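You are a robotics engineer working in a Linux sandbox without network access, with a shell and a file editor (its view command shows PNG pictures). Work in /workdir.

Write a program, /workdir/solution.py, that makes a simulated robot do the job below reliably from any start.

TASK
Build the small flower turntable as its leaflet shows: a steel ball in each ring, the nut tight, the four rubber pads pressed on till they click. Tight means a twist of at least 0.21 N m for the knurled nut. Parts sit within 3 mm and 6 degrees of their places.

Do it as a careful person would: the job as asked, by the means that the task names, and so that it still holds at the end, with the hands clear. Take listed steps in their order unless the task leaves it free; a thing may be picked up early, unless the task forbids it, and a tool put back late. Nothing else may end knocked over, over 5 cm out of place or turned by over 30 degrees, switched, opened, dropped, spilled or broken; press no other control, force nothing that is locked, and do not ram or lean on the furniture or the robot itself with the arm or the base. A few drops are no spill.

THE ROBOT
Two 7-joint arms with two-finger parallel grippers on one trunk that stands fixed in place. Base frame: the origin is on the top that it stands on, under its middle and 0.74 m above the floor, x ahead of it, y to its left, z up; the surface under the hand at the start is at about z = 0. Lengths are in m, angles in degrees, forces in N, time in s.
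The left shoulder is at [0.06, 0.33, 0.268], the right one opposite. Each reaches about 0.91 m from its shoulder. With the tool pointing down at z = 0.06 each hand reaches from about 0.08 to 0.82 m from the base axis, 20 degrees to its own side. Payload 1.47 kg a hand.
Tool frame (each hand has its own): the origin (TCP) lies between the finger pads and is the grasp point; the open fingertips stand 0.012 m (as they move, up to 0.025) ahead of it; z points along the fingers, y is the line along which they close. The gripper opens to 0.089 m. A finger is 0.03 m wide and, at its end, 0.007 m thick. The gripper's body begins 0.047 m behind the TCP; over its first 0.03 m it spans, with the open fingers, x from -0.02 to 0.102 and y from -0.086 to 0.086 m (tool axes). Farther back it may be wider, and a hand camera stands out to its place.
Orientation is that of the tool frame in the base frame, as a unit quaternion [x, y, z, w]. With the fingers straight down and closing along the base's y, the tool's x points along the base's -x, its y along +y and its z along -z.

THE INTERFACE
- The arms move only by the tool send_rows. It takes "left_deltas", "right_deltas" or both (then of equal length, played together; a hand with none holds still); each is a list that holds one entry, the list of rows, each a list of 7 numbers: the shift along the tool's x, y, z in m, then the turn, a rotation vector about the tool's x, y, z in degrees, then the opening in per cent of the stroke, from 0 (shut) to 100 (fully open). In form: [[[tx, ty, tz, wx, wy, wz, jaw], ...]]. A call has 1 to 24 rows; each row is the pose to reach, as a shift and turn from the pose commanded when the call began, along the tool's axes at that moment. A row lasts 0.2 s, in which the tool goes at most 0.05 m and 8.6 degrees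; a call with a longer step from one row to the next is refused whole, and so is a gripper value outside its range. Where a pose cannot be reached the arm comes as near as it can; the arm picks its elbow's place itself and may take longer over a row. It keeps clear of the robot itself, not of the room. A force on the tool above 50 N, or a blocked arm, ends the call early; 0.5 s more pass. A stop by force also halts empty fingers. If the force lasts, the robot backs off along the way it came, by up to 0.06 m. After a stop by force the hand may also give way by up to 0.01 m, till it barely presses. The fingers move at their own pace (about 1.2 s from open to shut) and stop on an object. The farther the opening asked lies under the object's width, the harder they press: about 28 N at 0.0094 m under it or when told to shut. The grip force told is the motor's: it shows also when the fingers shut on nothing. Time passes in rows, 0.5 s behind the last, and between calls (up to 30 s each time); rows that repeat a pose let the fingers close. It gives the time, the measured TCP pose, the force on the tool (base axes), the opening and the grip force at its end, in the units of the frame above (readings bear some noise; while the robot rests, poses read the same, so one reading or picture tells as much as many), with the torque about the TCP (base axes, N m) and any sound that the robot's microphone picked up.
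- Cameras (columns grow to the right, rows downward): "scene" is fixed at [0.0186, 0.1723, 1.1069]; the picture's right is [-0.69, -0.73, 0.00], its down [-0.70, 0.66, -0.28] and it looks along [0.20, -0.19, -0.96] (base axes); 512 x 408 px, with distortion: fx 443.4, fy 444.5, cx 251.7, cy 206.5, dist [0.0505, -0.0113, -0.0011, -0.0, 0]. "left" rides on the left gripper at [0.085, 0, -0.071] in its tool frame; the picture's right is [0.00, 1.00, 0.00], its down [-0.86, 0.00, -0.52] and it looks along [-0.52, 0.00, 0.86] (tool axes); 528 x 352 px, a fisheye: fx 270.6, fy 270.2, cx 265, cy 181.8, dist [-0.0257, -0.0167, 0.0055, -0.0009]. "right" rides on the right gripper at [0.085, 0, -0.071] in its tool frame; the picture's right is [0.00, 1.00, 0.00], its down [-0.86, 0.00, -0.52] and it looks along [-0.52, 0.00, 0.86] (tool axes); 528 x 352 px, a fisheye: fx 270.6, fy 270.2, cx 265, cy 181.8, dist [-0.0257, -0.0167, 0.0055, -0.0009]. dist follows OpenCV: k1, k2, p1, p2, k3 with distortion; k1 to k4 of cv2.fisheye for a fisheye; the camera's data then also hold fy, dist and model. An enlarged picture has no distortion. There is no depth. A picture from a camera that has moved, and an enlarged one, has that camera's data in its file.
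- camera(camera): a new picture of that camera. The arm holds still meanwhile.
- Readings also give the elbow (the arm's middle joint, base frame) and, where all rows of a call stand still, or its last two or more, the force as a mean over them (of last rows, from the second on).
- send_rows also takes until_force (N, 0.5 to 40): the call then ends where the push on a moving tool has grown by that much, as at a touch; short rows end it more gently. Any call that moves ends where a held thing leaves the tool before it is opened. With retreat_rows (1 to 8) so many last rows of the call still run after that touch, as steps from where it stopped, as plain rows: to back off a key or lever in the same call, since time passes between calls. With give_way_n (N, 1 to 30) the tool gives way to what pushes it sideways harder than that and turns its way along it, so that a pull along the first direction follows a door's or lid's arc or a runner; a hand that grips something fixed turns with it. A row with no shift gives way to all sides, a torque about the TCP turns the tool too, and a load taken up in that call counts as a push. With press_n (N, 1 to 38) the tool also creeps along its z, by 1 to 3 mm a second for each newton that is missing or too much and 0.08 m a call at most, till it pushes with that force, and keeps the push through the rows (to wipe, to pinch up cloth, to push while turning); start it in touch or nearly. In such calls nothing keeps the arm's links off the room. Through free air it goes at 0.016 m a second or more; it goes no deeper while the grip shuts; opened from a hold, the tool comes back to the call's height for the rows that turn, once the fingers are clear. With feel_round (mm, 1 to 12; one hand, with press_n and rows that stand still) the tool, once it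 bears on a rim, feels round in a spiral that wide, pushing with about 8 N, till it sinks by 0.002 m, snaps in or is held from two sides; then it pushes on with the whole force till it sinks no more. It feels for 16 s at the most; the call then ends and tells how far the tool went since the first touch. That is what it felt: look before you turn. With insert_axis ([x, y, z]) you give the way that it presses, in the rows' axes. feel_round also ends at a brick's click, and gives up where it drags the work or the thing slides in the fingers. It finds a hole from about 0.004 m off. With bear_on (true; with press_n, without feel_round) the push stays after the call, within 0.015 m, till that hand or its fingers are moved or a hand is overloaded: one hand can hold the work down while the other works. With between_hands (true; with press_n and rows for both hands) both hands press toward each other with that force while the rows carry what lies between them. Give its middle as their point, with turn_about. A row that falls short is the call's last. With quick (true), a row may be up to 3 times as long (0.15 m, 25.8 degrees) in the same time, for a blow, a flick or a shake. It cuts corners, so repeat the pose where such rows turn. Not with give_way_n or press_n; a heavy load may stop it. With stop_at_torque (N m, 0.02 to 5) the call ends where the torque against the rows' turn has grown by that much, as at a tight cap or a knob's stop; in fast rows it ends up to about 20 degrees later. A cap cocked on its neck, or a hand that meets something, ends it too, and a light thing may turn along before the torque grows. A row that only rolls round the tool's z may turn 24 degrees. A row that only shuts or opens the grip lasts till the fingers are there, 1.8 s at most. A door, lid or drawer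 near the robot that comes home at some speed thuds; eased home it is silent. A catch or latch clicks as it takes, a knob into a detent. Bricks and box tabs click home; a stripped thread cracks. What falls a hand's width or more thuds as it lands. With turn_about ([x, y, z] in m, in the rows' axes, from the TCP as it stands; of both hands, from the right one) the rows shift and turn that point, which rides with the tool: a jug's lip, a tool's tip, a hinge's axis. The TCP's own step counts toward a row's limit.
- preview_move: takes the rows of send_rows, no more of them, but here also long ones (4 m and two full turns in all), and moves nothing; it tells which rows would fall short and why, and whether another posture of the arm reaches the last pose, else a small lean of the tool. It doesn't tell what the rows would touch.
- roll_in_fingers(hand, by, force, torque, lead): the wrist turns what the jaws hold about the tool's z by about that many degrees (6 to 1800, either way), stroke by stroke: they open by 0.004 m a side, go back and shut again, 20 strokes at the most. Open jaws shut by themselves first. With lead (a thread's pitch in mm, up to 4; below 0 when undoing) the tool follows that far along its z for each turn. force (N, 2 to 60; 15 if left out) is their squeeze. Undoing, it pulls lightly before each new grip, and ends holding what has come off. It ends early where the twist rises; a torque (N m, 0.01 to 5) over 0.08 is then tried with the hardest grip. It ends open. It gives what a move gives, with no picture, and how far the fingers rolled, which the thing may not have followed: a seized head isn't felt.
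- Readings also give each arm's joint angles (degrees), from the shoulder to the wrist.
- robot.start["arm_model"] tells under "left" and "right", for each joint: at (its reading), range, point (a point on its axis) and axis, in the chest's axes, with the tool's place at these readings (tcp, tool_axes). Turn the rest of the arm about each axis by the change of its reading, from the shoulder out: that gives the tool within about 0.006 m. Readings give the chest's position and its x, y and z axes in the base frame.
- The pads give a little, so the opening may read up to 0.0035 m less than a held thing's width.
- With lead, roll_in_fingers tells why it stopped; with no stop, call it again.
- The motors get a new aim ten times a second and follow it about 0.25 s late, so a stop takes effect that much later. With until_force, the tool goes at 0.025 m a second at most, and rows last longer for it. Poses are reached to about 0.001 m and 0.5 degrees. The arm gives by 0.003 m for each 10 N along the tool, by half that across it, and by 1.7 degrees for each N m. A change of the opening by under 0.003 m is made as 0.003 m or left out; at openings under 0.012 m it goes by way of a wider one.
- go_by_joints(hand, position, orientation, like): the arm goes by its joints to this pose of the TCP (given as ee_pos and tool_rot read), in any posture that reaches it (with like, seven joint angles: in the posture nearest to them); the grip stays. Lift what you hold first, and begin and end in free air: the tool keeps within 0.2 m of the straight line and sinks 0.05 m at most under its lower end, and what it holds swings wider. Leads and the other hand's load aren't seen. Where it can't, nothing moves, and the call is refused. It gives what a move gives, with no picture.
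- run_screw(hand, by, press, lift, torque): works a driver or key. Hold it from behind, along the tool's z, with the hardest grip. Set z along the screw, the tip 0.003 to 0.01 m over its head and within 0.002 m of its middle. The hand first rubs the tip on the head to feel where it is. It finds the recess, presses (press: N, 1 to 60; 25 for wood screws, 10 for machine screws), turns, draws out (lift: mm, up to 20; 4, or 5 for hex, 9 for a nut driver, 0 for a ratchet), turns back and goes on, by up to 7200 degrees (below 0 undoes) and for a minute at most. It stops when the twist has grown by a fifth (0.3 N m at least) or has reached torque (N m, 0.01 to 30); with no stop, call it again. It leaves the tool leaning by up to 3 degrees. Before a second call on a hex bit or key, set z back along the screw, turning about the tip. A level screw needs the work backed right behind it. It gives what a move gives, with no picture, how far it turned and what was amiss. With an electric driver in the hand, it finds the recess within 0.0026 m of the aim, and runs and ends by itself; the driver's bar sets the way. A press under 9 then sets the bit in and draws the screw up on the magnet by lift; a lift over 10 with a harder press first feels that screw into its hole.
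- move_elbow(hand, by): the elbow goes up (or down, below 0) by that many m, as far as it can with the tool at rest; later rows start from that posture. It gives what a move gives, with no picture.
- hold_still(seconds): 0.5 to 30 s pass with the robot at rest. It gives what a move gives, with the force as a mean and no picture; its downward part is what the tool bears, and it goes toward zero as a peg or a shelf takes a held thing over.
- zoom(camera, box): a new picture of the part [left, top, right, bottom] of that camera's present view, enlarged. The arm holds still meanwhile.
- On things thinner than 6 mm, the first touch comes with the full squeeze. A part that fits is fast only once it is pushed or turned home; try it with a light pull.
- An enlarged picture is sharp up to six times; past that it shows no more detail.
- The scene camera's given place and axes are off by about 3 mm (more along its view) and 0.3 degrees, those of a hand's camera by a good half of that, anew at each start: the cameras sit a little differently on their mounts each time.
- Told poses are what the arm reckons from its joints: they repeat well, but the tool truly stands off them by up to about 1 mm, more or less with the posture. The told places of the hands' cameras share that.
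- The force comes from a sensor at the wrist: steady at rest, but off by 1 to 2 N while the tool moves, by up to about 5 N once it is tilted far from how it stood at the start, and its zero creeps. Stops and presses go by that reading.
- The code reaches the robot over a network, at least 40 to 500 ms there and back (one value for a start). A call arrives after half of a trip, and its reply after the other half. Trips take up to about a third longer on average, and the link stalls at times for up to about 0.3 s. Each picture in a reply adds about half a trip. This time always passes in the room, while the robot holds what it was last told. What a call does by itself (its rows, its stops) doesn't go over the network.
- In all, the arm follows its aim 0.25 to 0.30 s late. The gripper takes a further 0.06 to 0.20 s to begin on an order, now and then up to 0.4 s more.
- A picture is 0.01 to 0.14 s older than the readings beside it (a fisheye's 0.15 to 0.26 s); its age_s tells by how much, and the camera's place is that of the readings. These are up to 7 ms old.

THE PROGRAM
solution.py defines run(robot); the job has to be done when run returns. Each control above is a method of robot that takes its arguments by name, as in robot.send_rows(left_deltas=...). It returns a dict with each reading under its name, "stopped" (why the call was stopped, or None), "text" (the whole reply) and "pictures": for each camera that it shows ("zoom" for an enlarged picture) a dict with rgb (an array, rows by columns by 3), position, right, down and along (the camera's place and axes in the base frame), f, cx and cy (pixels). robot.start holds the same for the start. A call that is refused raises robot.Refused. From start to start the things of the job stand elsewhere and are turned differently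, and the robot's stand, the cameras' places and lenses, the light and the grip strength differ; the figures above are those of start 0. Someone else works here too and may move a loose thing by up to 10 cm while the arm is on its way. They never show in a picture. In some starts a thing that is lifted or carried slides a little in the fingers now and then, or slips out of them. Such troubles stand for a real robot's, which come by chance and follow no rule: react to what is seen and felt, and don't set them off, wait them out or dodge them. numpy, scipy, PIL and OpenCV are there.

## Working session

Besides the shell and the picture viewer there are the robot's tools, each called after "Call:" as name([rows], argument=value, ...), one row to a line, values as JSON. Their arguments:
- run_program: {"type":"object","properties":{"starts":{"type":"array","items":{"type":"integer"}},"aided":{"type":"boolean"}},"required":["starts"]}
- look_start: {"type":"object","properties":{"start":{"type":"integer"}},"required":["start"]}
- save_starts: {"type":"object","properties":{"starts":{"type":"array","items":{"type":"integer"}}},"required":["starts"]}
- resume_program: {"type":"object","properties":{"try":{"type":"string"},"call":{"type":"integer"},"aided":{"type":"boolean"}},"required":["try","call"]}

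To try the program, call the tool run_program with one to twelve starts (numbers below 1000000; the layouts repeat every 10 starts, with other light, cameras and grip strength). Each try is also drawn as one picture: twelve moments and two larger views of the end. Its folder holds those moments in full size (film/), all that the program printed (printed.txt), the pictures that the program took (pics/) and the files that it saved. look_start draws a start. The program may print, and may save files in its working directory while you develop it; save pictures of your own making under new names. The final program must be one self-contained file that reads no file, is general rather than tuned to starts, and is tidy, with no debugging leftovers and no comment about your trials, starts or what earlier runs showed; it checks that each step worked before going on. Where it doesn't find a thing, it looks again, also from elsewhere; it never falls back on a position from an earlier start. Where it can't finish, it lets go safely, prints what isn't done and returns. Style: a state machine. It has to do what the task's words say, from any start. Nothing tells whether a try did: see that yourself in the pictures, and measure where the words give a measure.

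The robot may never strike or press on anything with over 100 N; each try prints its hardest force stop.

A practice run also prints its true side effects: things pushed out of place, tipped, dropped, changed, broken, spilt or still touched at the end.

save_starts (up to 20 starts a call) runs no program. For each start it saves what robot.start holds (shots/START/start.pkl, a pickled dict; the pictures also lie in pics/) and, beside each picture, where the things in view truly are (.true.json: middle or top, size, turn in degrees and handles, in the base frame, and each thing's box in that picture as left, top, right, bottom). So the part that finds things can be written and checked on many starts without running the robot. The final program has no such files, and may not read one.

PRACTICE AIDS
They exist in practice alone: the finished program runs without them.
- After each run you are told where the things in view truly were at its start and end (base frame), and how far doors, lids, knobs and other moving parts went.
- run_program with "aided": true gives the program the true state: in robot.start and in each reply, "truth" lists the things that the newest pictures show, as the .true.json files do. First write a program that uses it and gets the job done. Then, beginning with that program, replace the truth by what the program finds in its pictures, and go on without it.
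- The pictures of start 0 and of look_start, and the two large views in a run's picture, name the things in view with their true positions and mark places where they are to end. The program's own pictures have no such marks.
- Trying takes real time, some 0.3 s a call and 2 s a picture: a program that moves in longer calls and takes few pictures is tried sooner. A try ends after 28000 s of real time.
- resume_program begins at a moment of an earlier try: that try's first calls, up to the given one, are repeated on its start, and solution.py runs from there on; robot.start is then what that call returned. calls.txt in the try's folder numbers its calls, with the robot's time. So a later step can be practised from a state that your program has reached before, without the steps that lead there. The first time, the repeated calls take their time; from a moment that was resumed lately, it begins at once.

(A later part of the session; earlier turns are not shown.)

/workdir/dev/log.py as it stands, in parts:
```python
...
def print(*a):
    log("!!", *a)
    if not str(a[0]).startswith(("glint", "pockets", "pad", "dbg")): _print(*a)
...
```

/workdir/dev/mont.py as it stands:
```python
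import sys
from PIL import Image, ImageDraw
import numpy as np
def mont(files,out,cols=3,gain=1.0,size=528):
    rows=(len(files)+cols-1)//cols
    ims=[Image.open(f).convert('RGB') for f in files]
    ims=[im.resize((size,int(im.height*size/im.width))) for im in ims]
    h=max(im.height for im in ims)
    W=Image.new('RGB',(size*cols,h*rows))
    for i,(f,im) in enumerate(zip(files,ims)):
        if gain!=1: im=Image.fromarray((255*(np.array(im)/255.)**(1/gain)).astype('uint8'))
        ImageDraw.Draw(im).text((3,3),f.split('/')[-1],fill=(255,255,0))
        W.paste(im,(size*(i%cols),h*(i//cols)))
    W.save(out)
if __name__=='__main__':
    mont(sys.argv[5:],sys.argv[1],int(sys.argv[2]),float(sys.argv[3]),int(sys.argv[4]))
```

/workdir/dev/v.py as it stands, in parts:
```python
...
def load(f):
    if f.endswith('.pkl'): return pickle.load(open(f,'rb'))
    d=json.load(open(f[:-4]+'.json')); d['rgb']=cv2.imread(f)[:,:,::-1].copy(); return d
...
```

View /workdir/runs/060_start93/film.png

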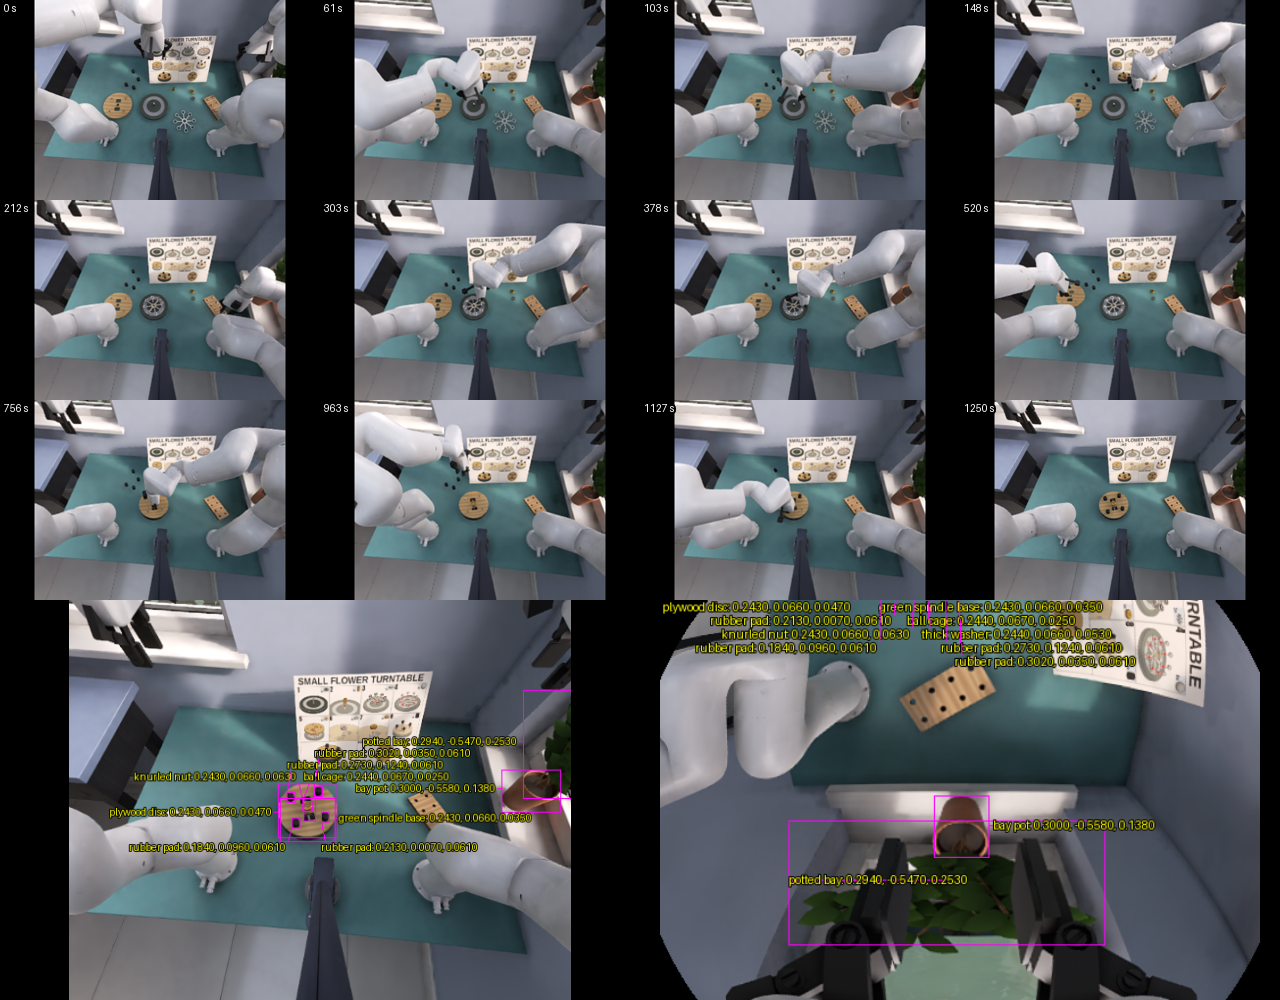

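Call:
run_program(starts=[102,103,104,105,106,107,108,109,110,111,112,113])

```text
start 102: the program ran to its end; ended at 900 s after 442 calls; force stops 0; side effects: none; picture: runs/061_start102/film.png
truly, at the start (base frame, m): green spindle base middle [0.311, -0.052, 0.035], turned -88.0 degrees; brass bush middle [0.478, -0.138, 0.015], turned -96.0 degrees; ball cage middle [0.3, -0.25, 0.005], turned -86.0 degrees; steel ball middle [0.295, -0.376, 0.019], turned -130.0 degrees; steel ball middle [0.327, -0.402, 0.019], turned -130.0 degrees; steel ball middle [0.36, -0.429, 0.019], turned -130.0 degrees; steel ball middle [0.392, -0.456, 0.019], turned -130.0 degrees; steel ball middle [0.268, -0.408, 0.019], turned -130.0 degrees; steel ball middle [0.3, -0.435, 0.019], turned -130.0 degrees; steel ball middle [0.333, -0.462, 0.019], turned -130.0 degrees; steel ball middle [0.365, -0.488, 0.019], turned -130.0 degrees; plywood disc middle [0.301, 0.227, 0.012], turned -104.0 degrees; thick washer middle [0.478, -0.179, 0.004], turned -91.0 degrees; knurled nut middle [0.482, -0.303, 0.006], turned -106.0 degrees; rubber pad middle [0.464, 0.024, 0.013], turned -112.0 degrees; rubber pad middle [0.48, 0.189, 0.013], turned -91.0 degrees
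truly, at the end (base frame, m): green spindle base middle [0.309, -0.056, 0.035], turned -89.0 degrees; ball cage middle [0.311, -0.056, 0.025], turned -61.0 degrees; plywood disc middle [0.31, -0.055, 0.047], turned -62.0 degrees; thick washer middle [0.309, -0.055, 0.053], turned -63.0 degrees; knurled nut middle [0.309, -0.056, 0.063], turned -166.0 degrees; rubber pad middle [0.247, -0.036, 0.061], turned -127.0 degrees; rubber pad middle [0.29, -0.118, 0.061], turned -133.0 degrees; rubber pad middle [0.329, 0.008, 0.061], turned -143.0 degrees; rubber pad middle [0.373, -0.075, 0.061], turned -117.0 degrees; potted bay middle [0.344, -0.647, 0.253], turned 0.0 degrees
The turntable is built.

start 103: the program ran to its end; ended at 972 s after 457 calls; force stops 0; side effects: none; picture: runs/061_start103/film.png
truly, at the start (base frame, m): green spindle base middle [0.244, 0.066, 0.035], turned -98.0 degrees; brass bush middle [0.389, -0.062, 0.015], turned -69.0 degrees; ball cage middle [0.159, -0.139, 0.005], turned -82.0 degrees; steel ball middle [0.209, -0.354, 0.019], turned -61.0 degrees; steel ball middle [0.245, -0.334, 0.019], turned -61.0 degrees; steel ball middle [0.282, -0.313, 0.019], turned -61.0 degrees; steel ball middle [0.319, -0.293, 0.019], turned -61.0 degrees; steel ball middle [0.229, -0.391, 0.019], turned -61.0 degrees; steel ball middle [0.266, -0.371, 0.019], turned -61.0 degrees; steel ball middle [0.302, -0.35, 0.019], turned -61.0 degrees; steel ball middle [0.339, -0.33, 0.019], turned -61.0 degrees; plywood disc middle [0.234, 0.31, 0.012], turned -85.0 degrees; thick washer middle [0.329, -0.2, 0.004], turned -79.0 degrees; knurled nut middle [0.383, -0.193, 0.006], turned -65.0 degrees; rubber pad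 middle [0.454, 0.203, 0.013], turned -66.0 degrees; rubber pad middle [0.379, 0.225, 0.013], turned -126.0 degrees
truly, at the end (base frame, m): green spindle base middle [0.243, 0.067, 0.035], turned -98.0 degrees; brass bush middle [0.244, 0.067, 0.035], turned -48.0 degrees; ball cage middle [0.244, 0.066, 0.025], turned -75.0 degrees; plywood disc middle [0.244, 0.067, 0.047], turned -74.0 degrees; thick washer middle [0.244, 0.067, 0.053], turned -34.0 degrees; knurled nut middle [0.243, 0.067, 0.063], turned 162.0 degrees; rubber pad middle [0.212, 0.009, 0.061], turned -109.0 degrees; rubber pad middle [0.186, 0.099, 0.061], turned -156.0 degrees; rubber pad middle [0.276, 0.125, 0.061], turned -145.0 degrees; rubber pad middle [0.302, 0.036, 0.061], turned -107.0 degrees; potted bay middle [0.294, -0.547, 0.253], turned 0.0 degrees; bay pot middle [0.3, -0.558, 0.138], turned 0.0 degrees
APPROACH: the right arm finds no way.
APPROACH: the right arm finds no way.
The turntable is built.

start 104: the program ran to its end; ended at 1026 s after 521 calls; force stops 0; side effects: none; picture: runs/061_start104/film.png
truly, at the start (base frame, m): green spindle base middle [0.372, -0.048, 0.035], turned -85.0 degrees; brass bush middle [0.415, -0.186, 0.015], turned -83.0 degrees; ball cage middle [0.31, -0.25, 0.005], turned -90.0 degrees; steel ball middle [0.184, -0.368, 0.019], turned -93.0 degrees; steel ball middle [0.226, -0.37, 0.019], turned -93.0 degrees; steel ball middle [0.268, -0.372, 0.019], turned -93.0 degrees; steel ball middle [0.31, -0.374, 0.019], turned -93.0 degrees; steel ball middle [0.182, -0.41, 0.019], turned -93.0 degrees; steel ball middle [0.224, -0.412, 0.019], turned -93.0 degrees; steel ball middle [0.266, -0.414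, 0.019], turned -93.0 degrees; steel ball middle [0.308, -0.416, 0.019], turned -93.0 degrees; plywood disc middle [0.268, 0.209, 0.012], turned -85.0 degrees; thick washer middle [0.445, -0.231, 0.004], turned -74.0 degrees; knurled nut middle [0.45, -0.287, 0.006], turned -112.0 degrees; rubber pad middle [0.423, 0.135, 0.013], turned -79.0 degrees; rubber pad middle [0.415, 0.199, 0.013], turned -103.0 degrees
truly, at the end (base frame, m): green spindle base middle [0.371, -0.049, 0.035], turned -86.0 degrees; brass bush middle [0.372, -0.049, 0.035], turned 68.0 degrees; ball cage middle [0.372, -0.049, 0.025], turned -59.0 degrees; steel ball middle [0.386, 0.01, 0.028], turned -28.0 degrees; plywood disc middle [0.372, -0.049, 0.047], turned -58.0 degrees; thick washer middle [0.371, -0.049, 0.053], turned -45.0 degrees; knurled nut middle [0.371, -0.049, 0.063], turned -87.0 degrees; rubber pad middle [0.436, -0.064, 0.061], turned -93.0 degrees; rubber pad middle [0.387, 0.015, 0.061], turned -120.0 degrees; rubber pad middle [0.308, -0.034, 0.061], turned -115.0 degrees; rubber pad middle [0.357, -0.113, 0.061], turned -107.0 degrees; potted bay middle [0.344, -0.647, 0.253], turned 0.0 degrees
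PICK: the fingers didn't close on the ball.
PICK: the fingers didn't get down beside the ball.
PICK: the fingers didn't get down beside the ball.
The turntable is built.

start 105: the program ran to its end; ended at 1022 s after 447 calls; force stops 0; side effects: none; picture: runs/061_start105/film.png
truly, at the start (base frame, m): green spindle base middle [0.367, -0.041, 0.035], turned -81.0 degrees; brass bush middle [0.458, -0.18, 0.015], turned -90.0 degrees; ball cage middle [0.237, -0.248, 0.005], turned -84.0 degrees; steel ball middle [0.315, -0.386, 0.019], turned -90.0 degrees; steel ball middle [0.357, -0.386, 0.019], turned -90.0 degrees; steel ball middle [0.399, -0.385, 0.019], turned -90.0 degrees; steel ball middle [0.441, -0.385, 0.019], turned -90.0 degrees; steel ball middle [0.315, -0.428, 0.019], turned -90.0 degrees; steel ball middle [0.357, -0.428, 0.019], turned -90.0 degrees; steel ball middle [0.399, -0.427, 0.019], turned -90.0 degrees; steel ball middle [0.441, -0.427, 0.019], turned -90.0 degrees; plywood disc middle [0.314, 0.212, 0.012], turned -83.0 degrees; thick washer middle [0.381, -0.292, 0.004], turned -98.0 degrees; knurled nut middle [0.501, -0.287, 0.006], turned -99.0 degrees; rubber pad middle [0.459, 0.106, 0.013], turned -95.0 degrees; rubber pad middle [0.457, 0.177, 0.013], turned -77.0 degrees
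truly, at the end (base frame, m): green spindle base middle [0.365, -0.042, 0.035], turned -82.0 degrees; ball cage middle [0.367, -0.041, 0.025], turned -61.0 degrees; plywood disc middle [0.366, -0.041, 0.047], turned -62.0 degrees; thick washer middle [0.366, -0.042, 0.053], turned -74.0 degrees; knurled nut middle [0.365, -0.042, 0.063], turned -112.0 degrees; rubber pad middle [0.303, -0.022, 0.061], turned -127.0 degrees; rubber pad middle [0.429, -0.061, 0.061], turned -75.0 degrees; rubber pad middle [0.347, -0.104, 0.061], turned -131.0 degrees; rubber pad middle [0.386, 0.022, 0.061], turned -150.0 degrees; potted bay middle [0.344, -0.647, 0.253], turned 0.0 degrees
The turntable is built.

start 106: the program ran to its end; ended at 958 s after 445 calls; force stops 0; side effects: none; picture: runs/061_start106/film.png
truly, at the start (base frame, m): green spindle base middle [0.289, -0.042, 0.035], turned -91.0 degrees; brass bush middle [0.431, -0.156, 0.015], turned -82.0 degrees; ball cage middle [0.289, -0.255, 0.005], turned -87.0 degrees; steel ball middle [0.259, -0.452, 0.019], turned -56.0 degrees; steel ball middle [0.294, -0.429, 0.019], turned -56.0 degrees; steel ball middle [0.329, -0.406, 0.019], turned -56.0 degrees; steel ball middle [0.364, -0.383, 0.019], turned -56.0 degrees; steel ball middle [0.282, -0.487, 0.019], turned -56.0 degrees; steel ball middle [0.317, -0.464, 0.019], turned -56.0 degrees; steel ball middle [0.352, -0.441, 0.019], turned -56.0 degrees; steel ball middle [0.387, -0.418, 0.019], turned -56.0 degrees; plywood disc middle [0.275, 0.192, 0.012], turned -73.0 degrees; thick washer middle [0.417, -0.215, 0.004], turned -75.0 degrees; knurled nut middle [0.462, -0.284, 0.006], turned -75.0 degrees; rubber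 pad middle [0.459, 0.096, 0.013], turned -51.0 degrees; rubber pad middle [0.521, 0.179, 0.013], turned -65.0 degrees
truly, at the end (base frame, m): green spindle base middle [0.287, -0.043, 0.035], turned -93.0 degrees; ball cage middle [0.288, -0.043, 0.025], turned -63.0 degrees; plywood disc middle [0.288, -0.043, 0.047], turned -62.0 degrees; thick washer middle [0.287, -0.043, 0.053], turned -47.0 degrees; knurled nut middle [0.287, -0.043, 0.063], turned -88.0 degrees; rubber pad middle [0.225, -0.023, 0.061], turned -83.0 degrees; rubber pad middle [0.268, -0.106, 0.061], turned -110.0 degrees; rubber pad middle [0.351, -0.062, 0.061], turned -152.0 degrees; rubber pad middle [0.308, 0.02, 0.061], turned -141.0 degrees; potted bay middle [0.344, -0.647, 0.253], turned 0.0 degrees
The turntable is built.

start 107: the program ran to its end; ended at 871 s after 448 calls; force stops 0; side effects: none; picture: runs/061_start107/film.png
truly, at the start (base frame, m): green spindle base middle [0.337, -0.051, 0.035], turned -89.0 degrees; brass bush middle [0.464, -0.084, 0.015], turned -116.0 degrees; ball cage middle [0.213, -0.251, 0.005], turned -99.0 degrees; steel ball middle [0.247, -0.383, 0.019], turned -101.0 degrees; steel ball middle [0.288, -0.391, 0.019], turned -101.0 degrees; steel ball middle [0.33, -0.4, 0.019], turned -101.0 degrees; steel ball middle [0.371, -0.408, 0.019], turned -101.0 degrees; steel ball middle [0.239, -0.424, 0.019], turned -101.0 degrees; steel ball middle [0.28, -0.433, 0.019], turned -101.0 degrees; steel ball middle [0.321, -0.441, 0.019], turned -101.0 degrees; steel ball middle [0.362, -0.449, 0.019], turned -101.0 degrees; plywood disc middle [0.3, 0.204, 0.012], turned -88.0 degrees; thick washer middle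 [0.397, -0.199, 0.004], turned -105.0 degrees; knurled nut middle [0.441, -0.323, 0.006], turned -121.0 degrees; rubber pad middle [0.472, 0.057, 0.013], turned -100.0 degrees; rubber pad middle [0.454, 0.188, 0.013], turned -128.0 degrees
truly, at the end (base frame, m): green spindle base middle [0.336, -0.051, 0.035], turned -89.0 degrees; brass bush middle [0.336, -0.051, 0.035], turned -166.0 degrees; ball cage middle [0.337, -0.05, 0.025], turned -75.0 degrees; plywood disc middle [0.335, -0.051, 0.047], turned -76.0 degrees; thick washer middle [0.335, -0.051, 0.053], turned 135.0 degrees; knurled nut middle [0.336, -0.051, 0.063], turned -94.0 degrees; rubber pad middle [0.279, -0.017, 0.061], turned -126.0 degrees; rubber pad middle [0.301, -0.107, 0.061], turned 172.0 degrees; rubber pad middle [0.392, -0.085, 0.061], turned -156.0 degrees; rubber pad middle [0.37, 0.005, 0.061], turned -177.0 degrees; potted bay middle [0.344, -0.647, 0.253], turned 0.0 degrees
The turntable is built.

start 108: the program ran to its end; ended at 962 s after 446 calls; force stops 0; side effects: none; picture: runs/061_start108/film.png
truly, at the start (base frame, m): green spindle base middle [0.24, 0.13, 0.035], turned -93.0 degrees; brass bush middle [0.428, -0.002, 0.015], turned -87.0 degrees; ball cage middle [0.228, -0.09, 0.005], turned -86.0 degrees; steel ball middle [0.254, -0.252, 0.019], turned -74.0 degrees; steel ball middle [0.294, -0.24, 0.019], turned -74.0 degrees; steel ball middle [0.334, -0.229, 0.019], turned -74.0 degrees; steel ball middle [0.374, -0.217, 0.019], turned -74.0 degrees; steel ball middle [0.265, -0.293, 0.019], turned -74.0 degrees; steel ball middle [0.306, -0.281, 0.019], turned -74.0 degrees; steel ball middle [0.346, -0.269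, 0.019], turned -74.0 degrees; steel ball middle [0.386, -0.257, 0.019], turned -74.0 degrees; plywood disc middle [0.28, 0.356, 0.012], turned -93.0 degrees; thick washer middle [0.347, -0.052, 0.004], turned -115.0 degrees; knurled nut middle [0.41, -0.131, 0.006], turned -94.0 degrees; rubber pad middle [0.389, 0.207, 0.013], turned -98.0 degrees; rubber pad middle [0.428, 0.328, 0.013], turned -76.0 degrees
truly, at the end (base frame, m): green spindle base middle [0.239, 0.129, 0.035], turned -92.0 degrees; brass bush middle [0.239, 0.129, 0.035], turned -94.0 degrees; ball cage middle [0.24, 0.129, 0.025], turned -75.0 degrees; plywood disc middle [0.239, 0.13, 0.047], turned -73.0 degrees; thick washer middle [0.24, 0.129, 0.053], turned -115.0 degrees; knurled nut middle [0.239, 0.129, 0.063], turned -156.0 degrees; rubber pad middle [0.297, 0.099, 0.061], turned -99.0 degrees; rubber pad middle [0.208, 0.071, 0.061], turned -138.0 degrees; rubber pad middle [0.27, 0.188, 0.061], turned -134.0 degrees; rubber pad middle [0.181, 0.161, 0.061], turned -136.0 degrees; potted bay middle [0.294, -0.497, 0.253], turned 0.0 degrees; bay pot middle [0.3, -0.508, 0.138], turned 0.0 degrees
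APPROACH: the right arm finds no way.
APPROACH: the right arm finds no way.
The turntable is built.

start 109: the program ran to its end; ended at 1019 s after 435 calls; force stops 0; side effects: none; picture: runs/061_start109/film.png
truly, at the start (base frame, m): green spindle base middle [0.247, 0.072, 0.035], turned -91.0 degrees; brass bush middle [0.385, -0.069, 0.015], turned -122.0 degrees; ball cage middle [0.149, -0.12, 0.005], turned -96.0 degrees; steel ball middle [0.306, -0.273, 0.019], turned -127.0 degrees; steel ball middle [0.34, -0.298, 0.019], turned -127.0 degrees; steel ball middle [0.373, -0.323, 0.019], turned -127.0 degrees; steel ball middle [0.407, -0.348, 0.019], turned -127.0 degrees; steel ball middle [0.281, -0.306, 0.019], turned -127.0 degrees; steel ball middle [0.315, -0.332, 0.019], turned -127.0 degrees; steel ball middle [0.348, -0.357, 0.019], turned -127.0 degrees; steel ball middle [0.382, -0.382, 0.019], turned -127.0 degrees; plywood disc middle [0.248, 0.289, 0.012], turned -93.0 degrees; thick washer middle [0.339, -0.114, 0.004], turned -80.0 degrees; knurled nut middle [0.428, -0.181, 0.006], turned -93.0 degrees; rubber pad middle [0.408, 0.205, 0.013], turned -67.0 degrees; rubber pad middle [0.439, 0.28, 0.013], turned -116.0 degrees
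truly, at the end (base frame, m): green spindle base middle [0.246, 0.072, 0.035], turned -91.0 degrees; brass bush middle [0.246, 0.072, 0.034], turned -84.0 degrees; ball cage middle [0.248, 0.072, 0.025], turned -83.0 degrees; plywood disc middle [0.245, 0.071, 0.047], turned -84.0 degrees; thick washer middle [0.246, 0.072, 0.053], turned -59.0 degrees; knurled nut middle [0.246, 0.072, 0.063], turned -70.0 degrees; rubber pad middle [0.204, 0.02, 0.061], turned -47.0 degrees; rubber pad middle [0.194, 0.113, 0.061], turned -166.0 degrees; rubber pad middle [0.297, 0.03, 0.061], turned -170.0 degrees; rubber pad middle [0.287, 0.122, 0.061], turned -161.0 degrees; potted bay middle [0.294, -0.547, 0.253], turned 0.0 degrees; bay pot middle [0.3, -0.558, 0.138], turned 0.0 degrees
APPROACH: the right arm finds no way.
The turntable is built.

start 110: the program ran to its end; ended at 915 s after 458 calls; force stops 0; side effects: none; picture: runs/061_start110/film.png
truly, at the start (base frame, m): green spindle base middle [0.258, 0.118, 0.035], turned -81.0 degrees; brass bush middle [0.428, 0.004, 0.015], turned -106.0 degrees; ball cage middle [0.259, -0.103, 0.005], turned -79.0 degrees; steel ball middle [0.149, -0.256, 0.019], turned -95.0 degrees; steel ball middle [0.191, -0.26, 0.019], turned -95.0 degrees; steel ball middle [0.233, -0.263, 0.019], turned -95.0 degrees; steel ball middle [0.275, -0.267, 0.019], turned -95.0 degrees; steel ball middle [0.146, -0.298, 0.019], turned -95.0 degrees; steel ball middle [0.188, -0.302, 0.019], turned -95.0 degrees; steel ball middle [0.229, -0.305, 0.019], turned -95.0 degrees; steel ball middle [0.271, -0.309, 0.019], turned -95.0 degrees; plywood disc middle [0.265, 0.382, 0.012], turned -100.0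 degrees; thick washer middle [0.422, -0.065, 0.004], turned -100.0 degrees; knurled nut middle [0.429, -0.149, 0.006], turned -58.0 degrees; rubber pad middle [0.402, 0.201, 0.013], turned -77.0 degrees; rubber pad middle [0.446, 0.329, 0.013], turned -95.0 degrees
truly, at the end (base frame, m): green spindle base middle [0.257, 0.118, 0.035], turned -81.0 degrees; brass bush middle [0.257, 0.118, 0.034], turned -80.0 degrees; ball cage middle [0.257, 0.118, 0.025], turned -62.0 degrees; plywood disc middle [0.257, 0.118, 0.047], turned -61.0 degrees; thick washer middle [0.257, 0.117, 0.053], turned 137.0 degrees; knurled nut middle [0.257, 0.118, 0.063], turned -75.0 degrees; rubber pad middle [0.275, 0.181, 0.061], turned -46.0 degrees; rubber pad middle [0.32, 0.099, 0.061], turned -142.0 degrees; rubber pad middle [0.193, 0.136, 0.061], turned -149.0 degrees; rubber pad middle [0.238, 0.054, 0.061], turned -146.0 degrees; potted bay middle [0.294, -0.497, 0.253], turned 0.0 degrees; bay pot middle [0.3, -0.509, 0.138], turned 0.0 degrees
The turntable is built.

start 111: the program ran to its end; ended at 1030 s after 468 calls; force stops 0; side effects: none; picture: runs/061_start111/film.png
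truly, at the start (base frame, m): green spindle base middle [0.243, 0.013, 0.035], turned -86.0 degrees; brass bush middle [0.4, -0.14, 0.015], turned -107.0 degrees; ball cage middle [0.204, -0.203, 0.005], turned -87.0 degrees; steel ball middle [0.243, -0.326, 0.019], turned -118.0 degrees; steel ball middle [0.281, -0.346, 0.019], turned -118.0 degrees; steel ball middle [0.318, -0.365, 0.019], turned -118.0 degrees; steel ball middle [0.355, -0.384, 0.019], turned -118.0 degrees; steel ball middle [0.224, -0.363, 0.019], turned -118.0 degrees; steel ball middle [0.261, -0.383, 0.019], turned -118.0 degrees; steel ball middle [0.298, -0.402, 0.019], turned -118.0 degrees; steel ball middle [0.336, -0.422, 0.019], turned -118.0 degrees; plywood disc middle [0.23, 0.264, 0.012], turned -93.0 degrees; thick washer middle [0.329, -0.164, 0.004], turned -106.0 degrees; knurled nut middle [0.437, -0.228, 0.006], turned -65.0 degrees; rubber pad middle [0.385, 0.173, 0.013], turned -68.0 degrees; rubber pad middle [0.402, 0.236, 0.013], turned -91.0 degrees
truly, at the end (base frame, m): green spindle base middle [0.243, 0.013, 0.035], turned -86.0 degrees; ball cage middle [0.244, 0.013, 0.025], turned -73.0 degrees; plywood disc middle [0.243, 0.014, 0.047], turned -73.0 degrees; thick washer middle [0.243, 0.012, 0.053], turned -75.0 degrees; knurled nut middle [0.243, 0.013, 0.063], turned -33.0 degrees; rubber pad middle [0.185, 0.045, 0.061], turned -82.0 degrees; rubber pad middle [0.212, -0.045, 0.061], turned -102.0 degrees; rubber pad middle [0.274, 0.072, 0.061], turned -89.0 degrees; rubber pad middle [0.301, -0.017, 0.061], turned -158.0 degrees; potted bay middle [0.294, -0.597, 0.253], turned 0.0 degrees
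The nut isn't where it was; looking for it.
The turntable is built.

start 112: the program ran to its end; ended at 906 s after 432 calls; force stops 0; side effects: none; picture: runs/061_start112/film.png
truly, at the start (base frame, m): green spindle base middle [0.311, -0.052, 0.035], turned -88.0 degrees; brass bush middle [0.478, -0.138, 0.015], turned -96.0 degrees; ball cage middle [0.3, -0.25, 0.005], turned -86.0 degrees; steel ball middle [0.295, -0.376, 0.019], turned -130.0 degrees; steel ball middle [0.327, -0.402, 0.019], turned -130.0 degrees; steel ball middle [0.36, -0.429, 0.019], turned -130.0 degrees; steel ball middle [0.392, -0.456, 0.019], turned -130.0 degrees; steel ball middle [0.268, -0.408, 0.019], turned -130.0 degrees; steel ball middle [0.3, -0.435, 0.019], turned -130.0 degrees; steel ball middle [0.333, -0.462, 0.019], turned -130.0 degrees; steel ball middle [0.365, -0.488, 0.019], turned -130.0 degrees; plywood disc middle [0.301, 0.227, 0.012], turned -104.0 degrees; thick washer middle [0.478, -0.179, 0.004], turned -91.0 degrees; knurled nut middle [0.482, -0.303, 0.006], turned -106.0 degrees; rubber pad middle [0.464, 0.024, 0.013], turned -112.0 degrees; rubber pad middle [0.48, 0.189, 0.013], turned -91.0 degrees
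truly, at the end (base frame, m): green spindle base middle [0.31, -0.052, 0.035], turned -88.0 degrees; ball cage middle [0.311, -0.052, 0.025], turned -61.0 degrees; plywood disc middle [0.31, -0.051, 0.047], turned -61.0 degrees; thick washer middle [0.31, -0.052, 0.053], turned -104.0 degrees; knurled nut middle [0.31, -0.052, 0.063], turned -97.0 degrees; rubber pad middle [0.247, -0.033, 0.061], turned -142.0 degrees; rubber pad middle [0.292, -0.115, 0.061], turned -134.0 degrees; rubber pad middle [0.374, -0.069, 0.061], turned -146.0 degrees; rubber pad middle [0.329, 0.012, 0.061], turned -116.0 degrees; potted bay middle [0.344, -0.647, 0.253], turned 0.0 degrees
The turntable is built.

start 113: the program ran to its end; ended at 926 s after 456 calls; force stops 0; side effects: none; picture: runs/061_start113/film.png
truly, at the start (base frame, m): green spindle base middle [0.244, 0.066, 0.035], turned -98.0 degrees; brass bush middle [0.389, -0.062, 0.015], turned -69.0 degrees; ball cage middle [0.159, -0.139, 0.005], turned -82.0 degrees; steel ball middle [0.209, -0.354, 0.019], turned -61.0 degrees; steel ball middle [0.245, -0.334, 0.019], turned -61.0 degrees; steel ball middle [0.282, -0.313, 0.019], turned -61.0 degrees; steel ball middle [0.319, -0.293, 0.019], turned -61.0 degrees; steel ball middle [0.229, -0.391, 0.019], turned -61.0 degrees; steel ball middle [0.266, -0.371, 0.019], turned -61.0 degrees; steel ball middle [0.302, -0.35, 0.019], turned -61.0 degrees; steel ball middle [0.339, -0.33, 0.019], turned -61.0 degrees; plywood disc middle [0.234, 0.31, 0.012], turned -85.0 degrees; thick washer middle [0.329, -0.2, 0.004], turned -79.0 degrees; knurled nut middle [0.383, -0.193, 0.006], turned -65.0 degrees; rubber pad middle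 [0.454, 0.203, 0.013], turned -66.0 degrees; rubber pad middle [0.379, 0.225, 0.013], turned -126.0 degrees
truly, at the end (base frame, m): green spindle base middle [0.243, 0.066, 0.035], turned -99.0 degrees; brass bush middle [0.244, 0.066, 0.034], turned -36.0 degrees; ball cage middle [0.244, 0.067, 0.025], turned -75.0 degrees; plywood disc middle [0.243, 0.067, 0.047], turned -77.0 degrees; thick washer middle [0.244, 0.066, 0.053], turned -34.0 degrees; knurled nut middle [0.243, 0.066, 0.063], turned -41.0 degrees; rubber pad middle [0.209, 0.011, 0.061], turned -112.0 degrees; rubber pad middle [0.3, 0.033, 0.061], turned -155.0 degrees; rubber pad middle [0.278, 0.123, 0.061], turned -148.0 degrees; rubber pad middle [0.187, 0.102, 0.061], turned -135.0 degrees; potted bay middle [0.294, -0.547, 0.253], turned 0.0 degrees; bay pot middle [0.3, -0.558, 0.138], turned 0.0 degrees
The turntable is built.
```

```bash
cd /workdir; grep -n "RINGS =\|POCKETS =" src/*.py; python3 - <<'E'
import json,glob,re
for f in sorted(glob.glob('runs/061_start104/pics/*zoom.json'))[10:52]:
    c=json.load(open(f)); import numpy as np
    p=np.array(c['position']); a=np.array(c['along']); g=p-a*(p[2]-0.02)/a[2]
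    print(f.split('/')[-1][:3],(p*1000).round().astype(int),(g*1000).round().astype(int)[:2],end=' | ')
E
```

```text
src/20_shapes.py:122:RINGS = [polar(0.060, 45 * i) for i in range(8)]
src/20_shapes.py:125:POCKETS = [vec(x, y, 0.011) for x in (-0.021, 0.021) for y in (-0.063, -0.021, 0.021, 0.063)]
088 [399  30 206] [362 -77] | 096 [393  31 231] [359 -91] | 099 [ 364 -187  161] [ 306 -251] | 114 [392  31 153] [371 -46] | 122 [393  32 231] [359 -92] | 124 [ 287 -346  133] [ 128 -374] | 137 [405  82 144] [386   9] | 146 [393  30 231] [360 -92] | 148 [ 290 -412  133] [ 125 -412] | 160 [338  -8 143] [319 -81] | 169 [392  31 230] [360 -92] | 173 [ 290 -450  144] [ 198 -340] | 175 [ 364 -495  173] [ 318 -415] | 178 [ 351 -498  174] [ 305 -418] | 187 [456 -50 231] [327 -50] | 192 [ 319 -391  440] [ 320 -537] | 193 [ 319 -391  440] [ 320 -537] | 195 [ 354 -418  170] [ 239 -418] | 205 [414  24 230] [349 -87] | 209 [ 260 -330  440] [ 260 -476] | 210 [ 260 -330  440] [ 260 -476] | 213 [ 314 -396  162] [ 183 -420] | 247 [311  11 231] [400 -80] | 251 [ 352 -358  162] [ 245 -378] | 261 [422 -22 143] [403 -94] | 269 [371  34 231] [371 -94] | 271 [ 337 -298  170] [ 306 -383] | 281 [312 -36 141] [349 -99] | 288 [328  23 231] [391 -87] | 292 [ 272 -467  133] [ 130 -386] | 295 [ 323 -392  144] [ 182 -367] | 306 [412 -18 144] [341   2] | 315 [443 -93 231] [333 -30] | 317 [ 292 -476  153] [ 196 -396] | 330 [347   0 143] [419 -19] | 339 [289 -30 231] [410 -62] | 342 [ 342 -377  162] [ 248 -431] | 354 [272  36 143] [309 -29] | 361 [328  22 231] [392 -88] | 363 [ 344 -348  171] [ 298 -427] | 374 [386   8 141] [421 -56] | 381 [329  22 232] [391 -87] | 
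```

View /workdir/runs/061_start104/film.png

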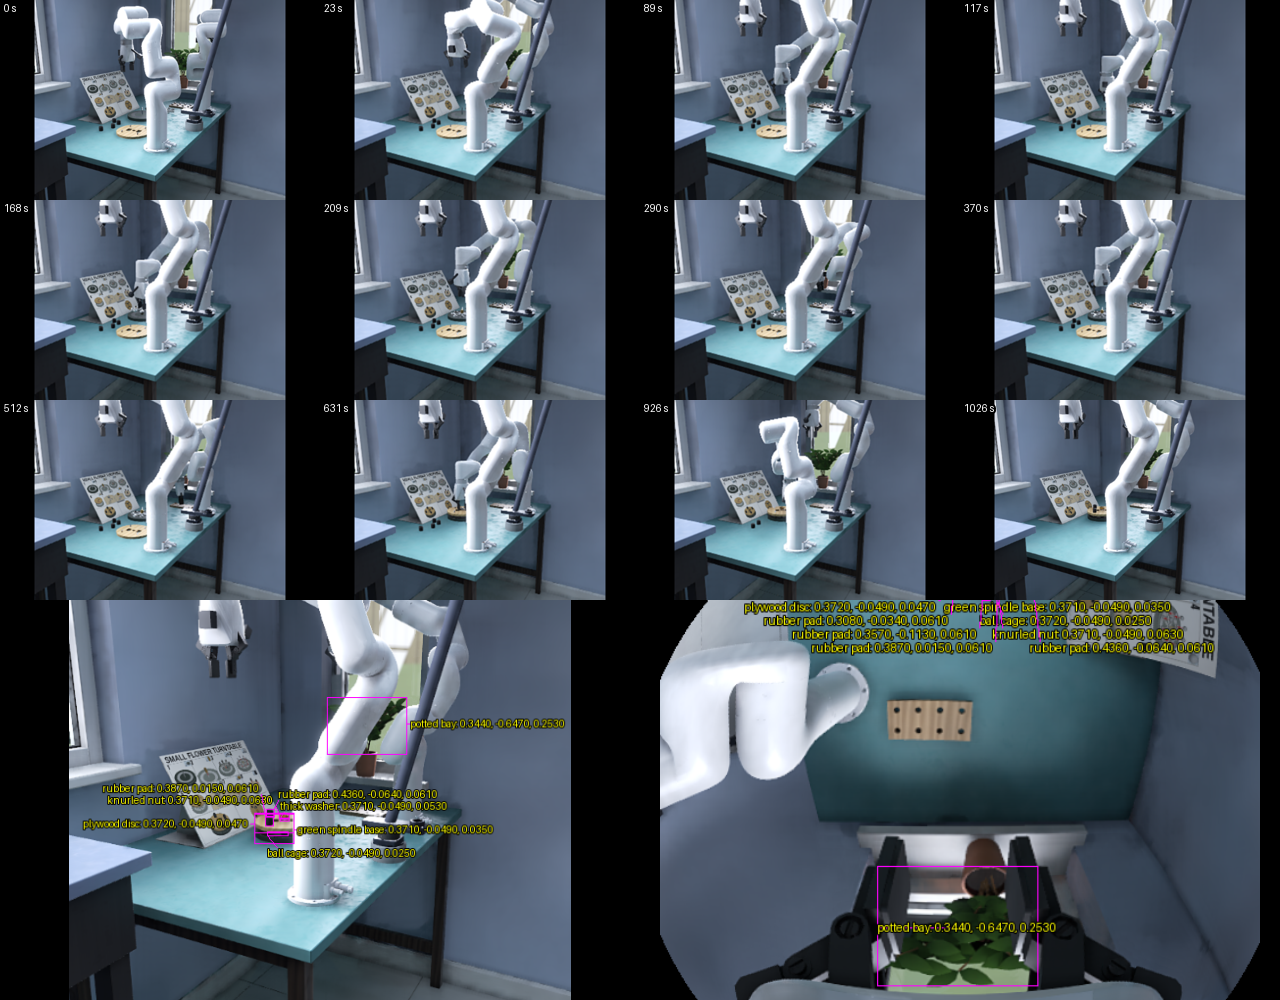

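```bash
cd /workdir; R=runs/061_start104/pics; python3 dev/mont.py /tmp/m.png 5 1.0 250 $R/148_zoom.png $R/173_zoom.png $R/175_zoom.png $R/178_zoom.png $R/192_zoom.png $R/195_zoom.png $R/209_zoom.png $R/210_zoom.png $R/213_zoom.png $R/381_zoom.png
```

```text
(no output)
```

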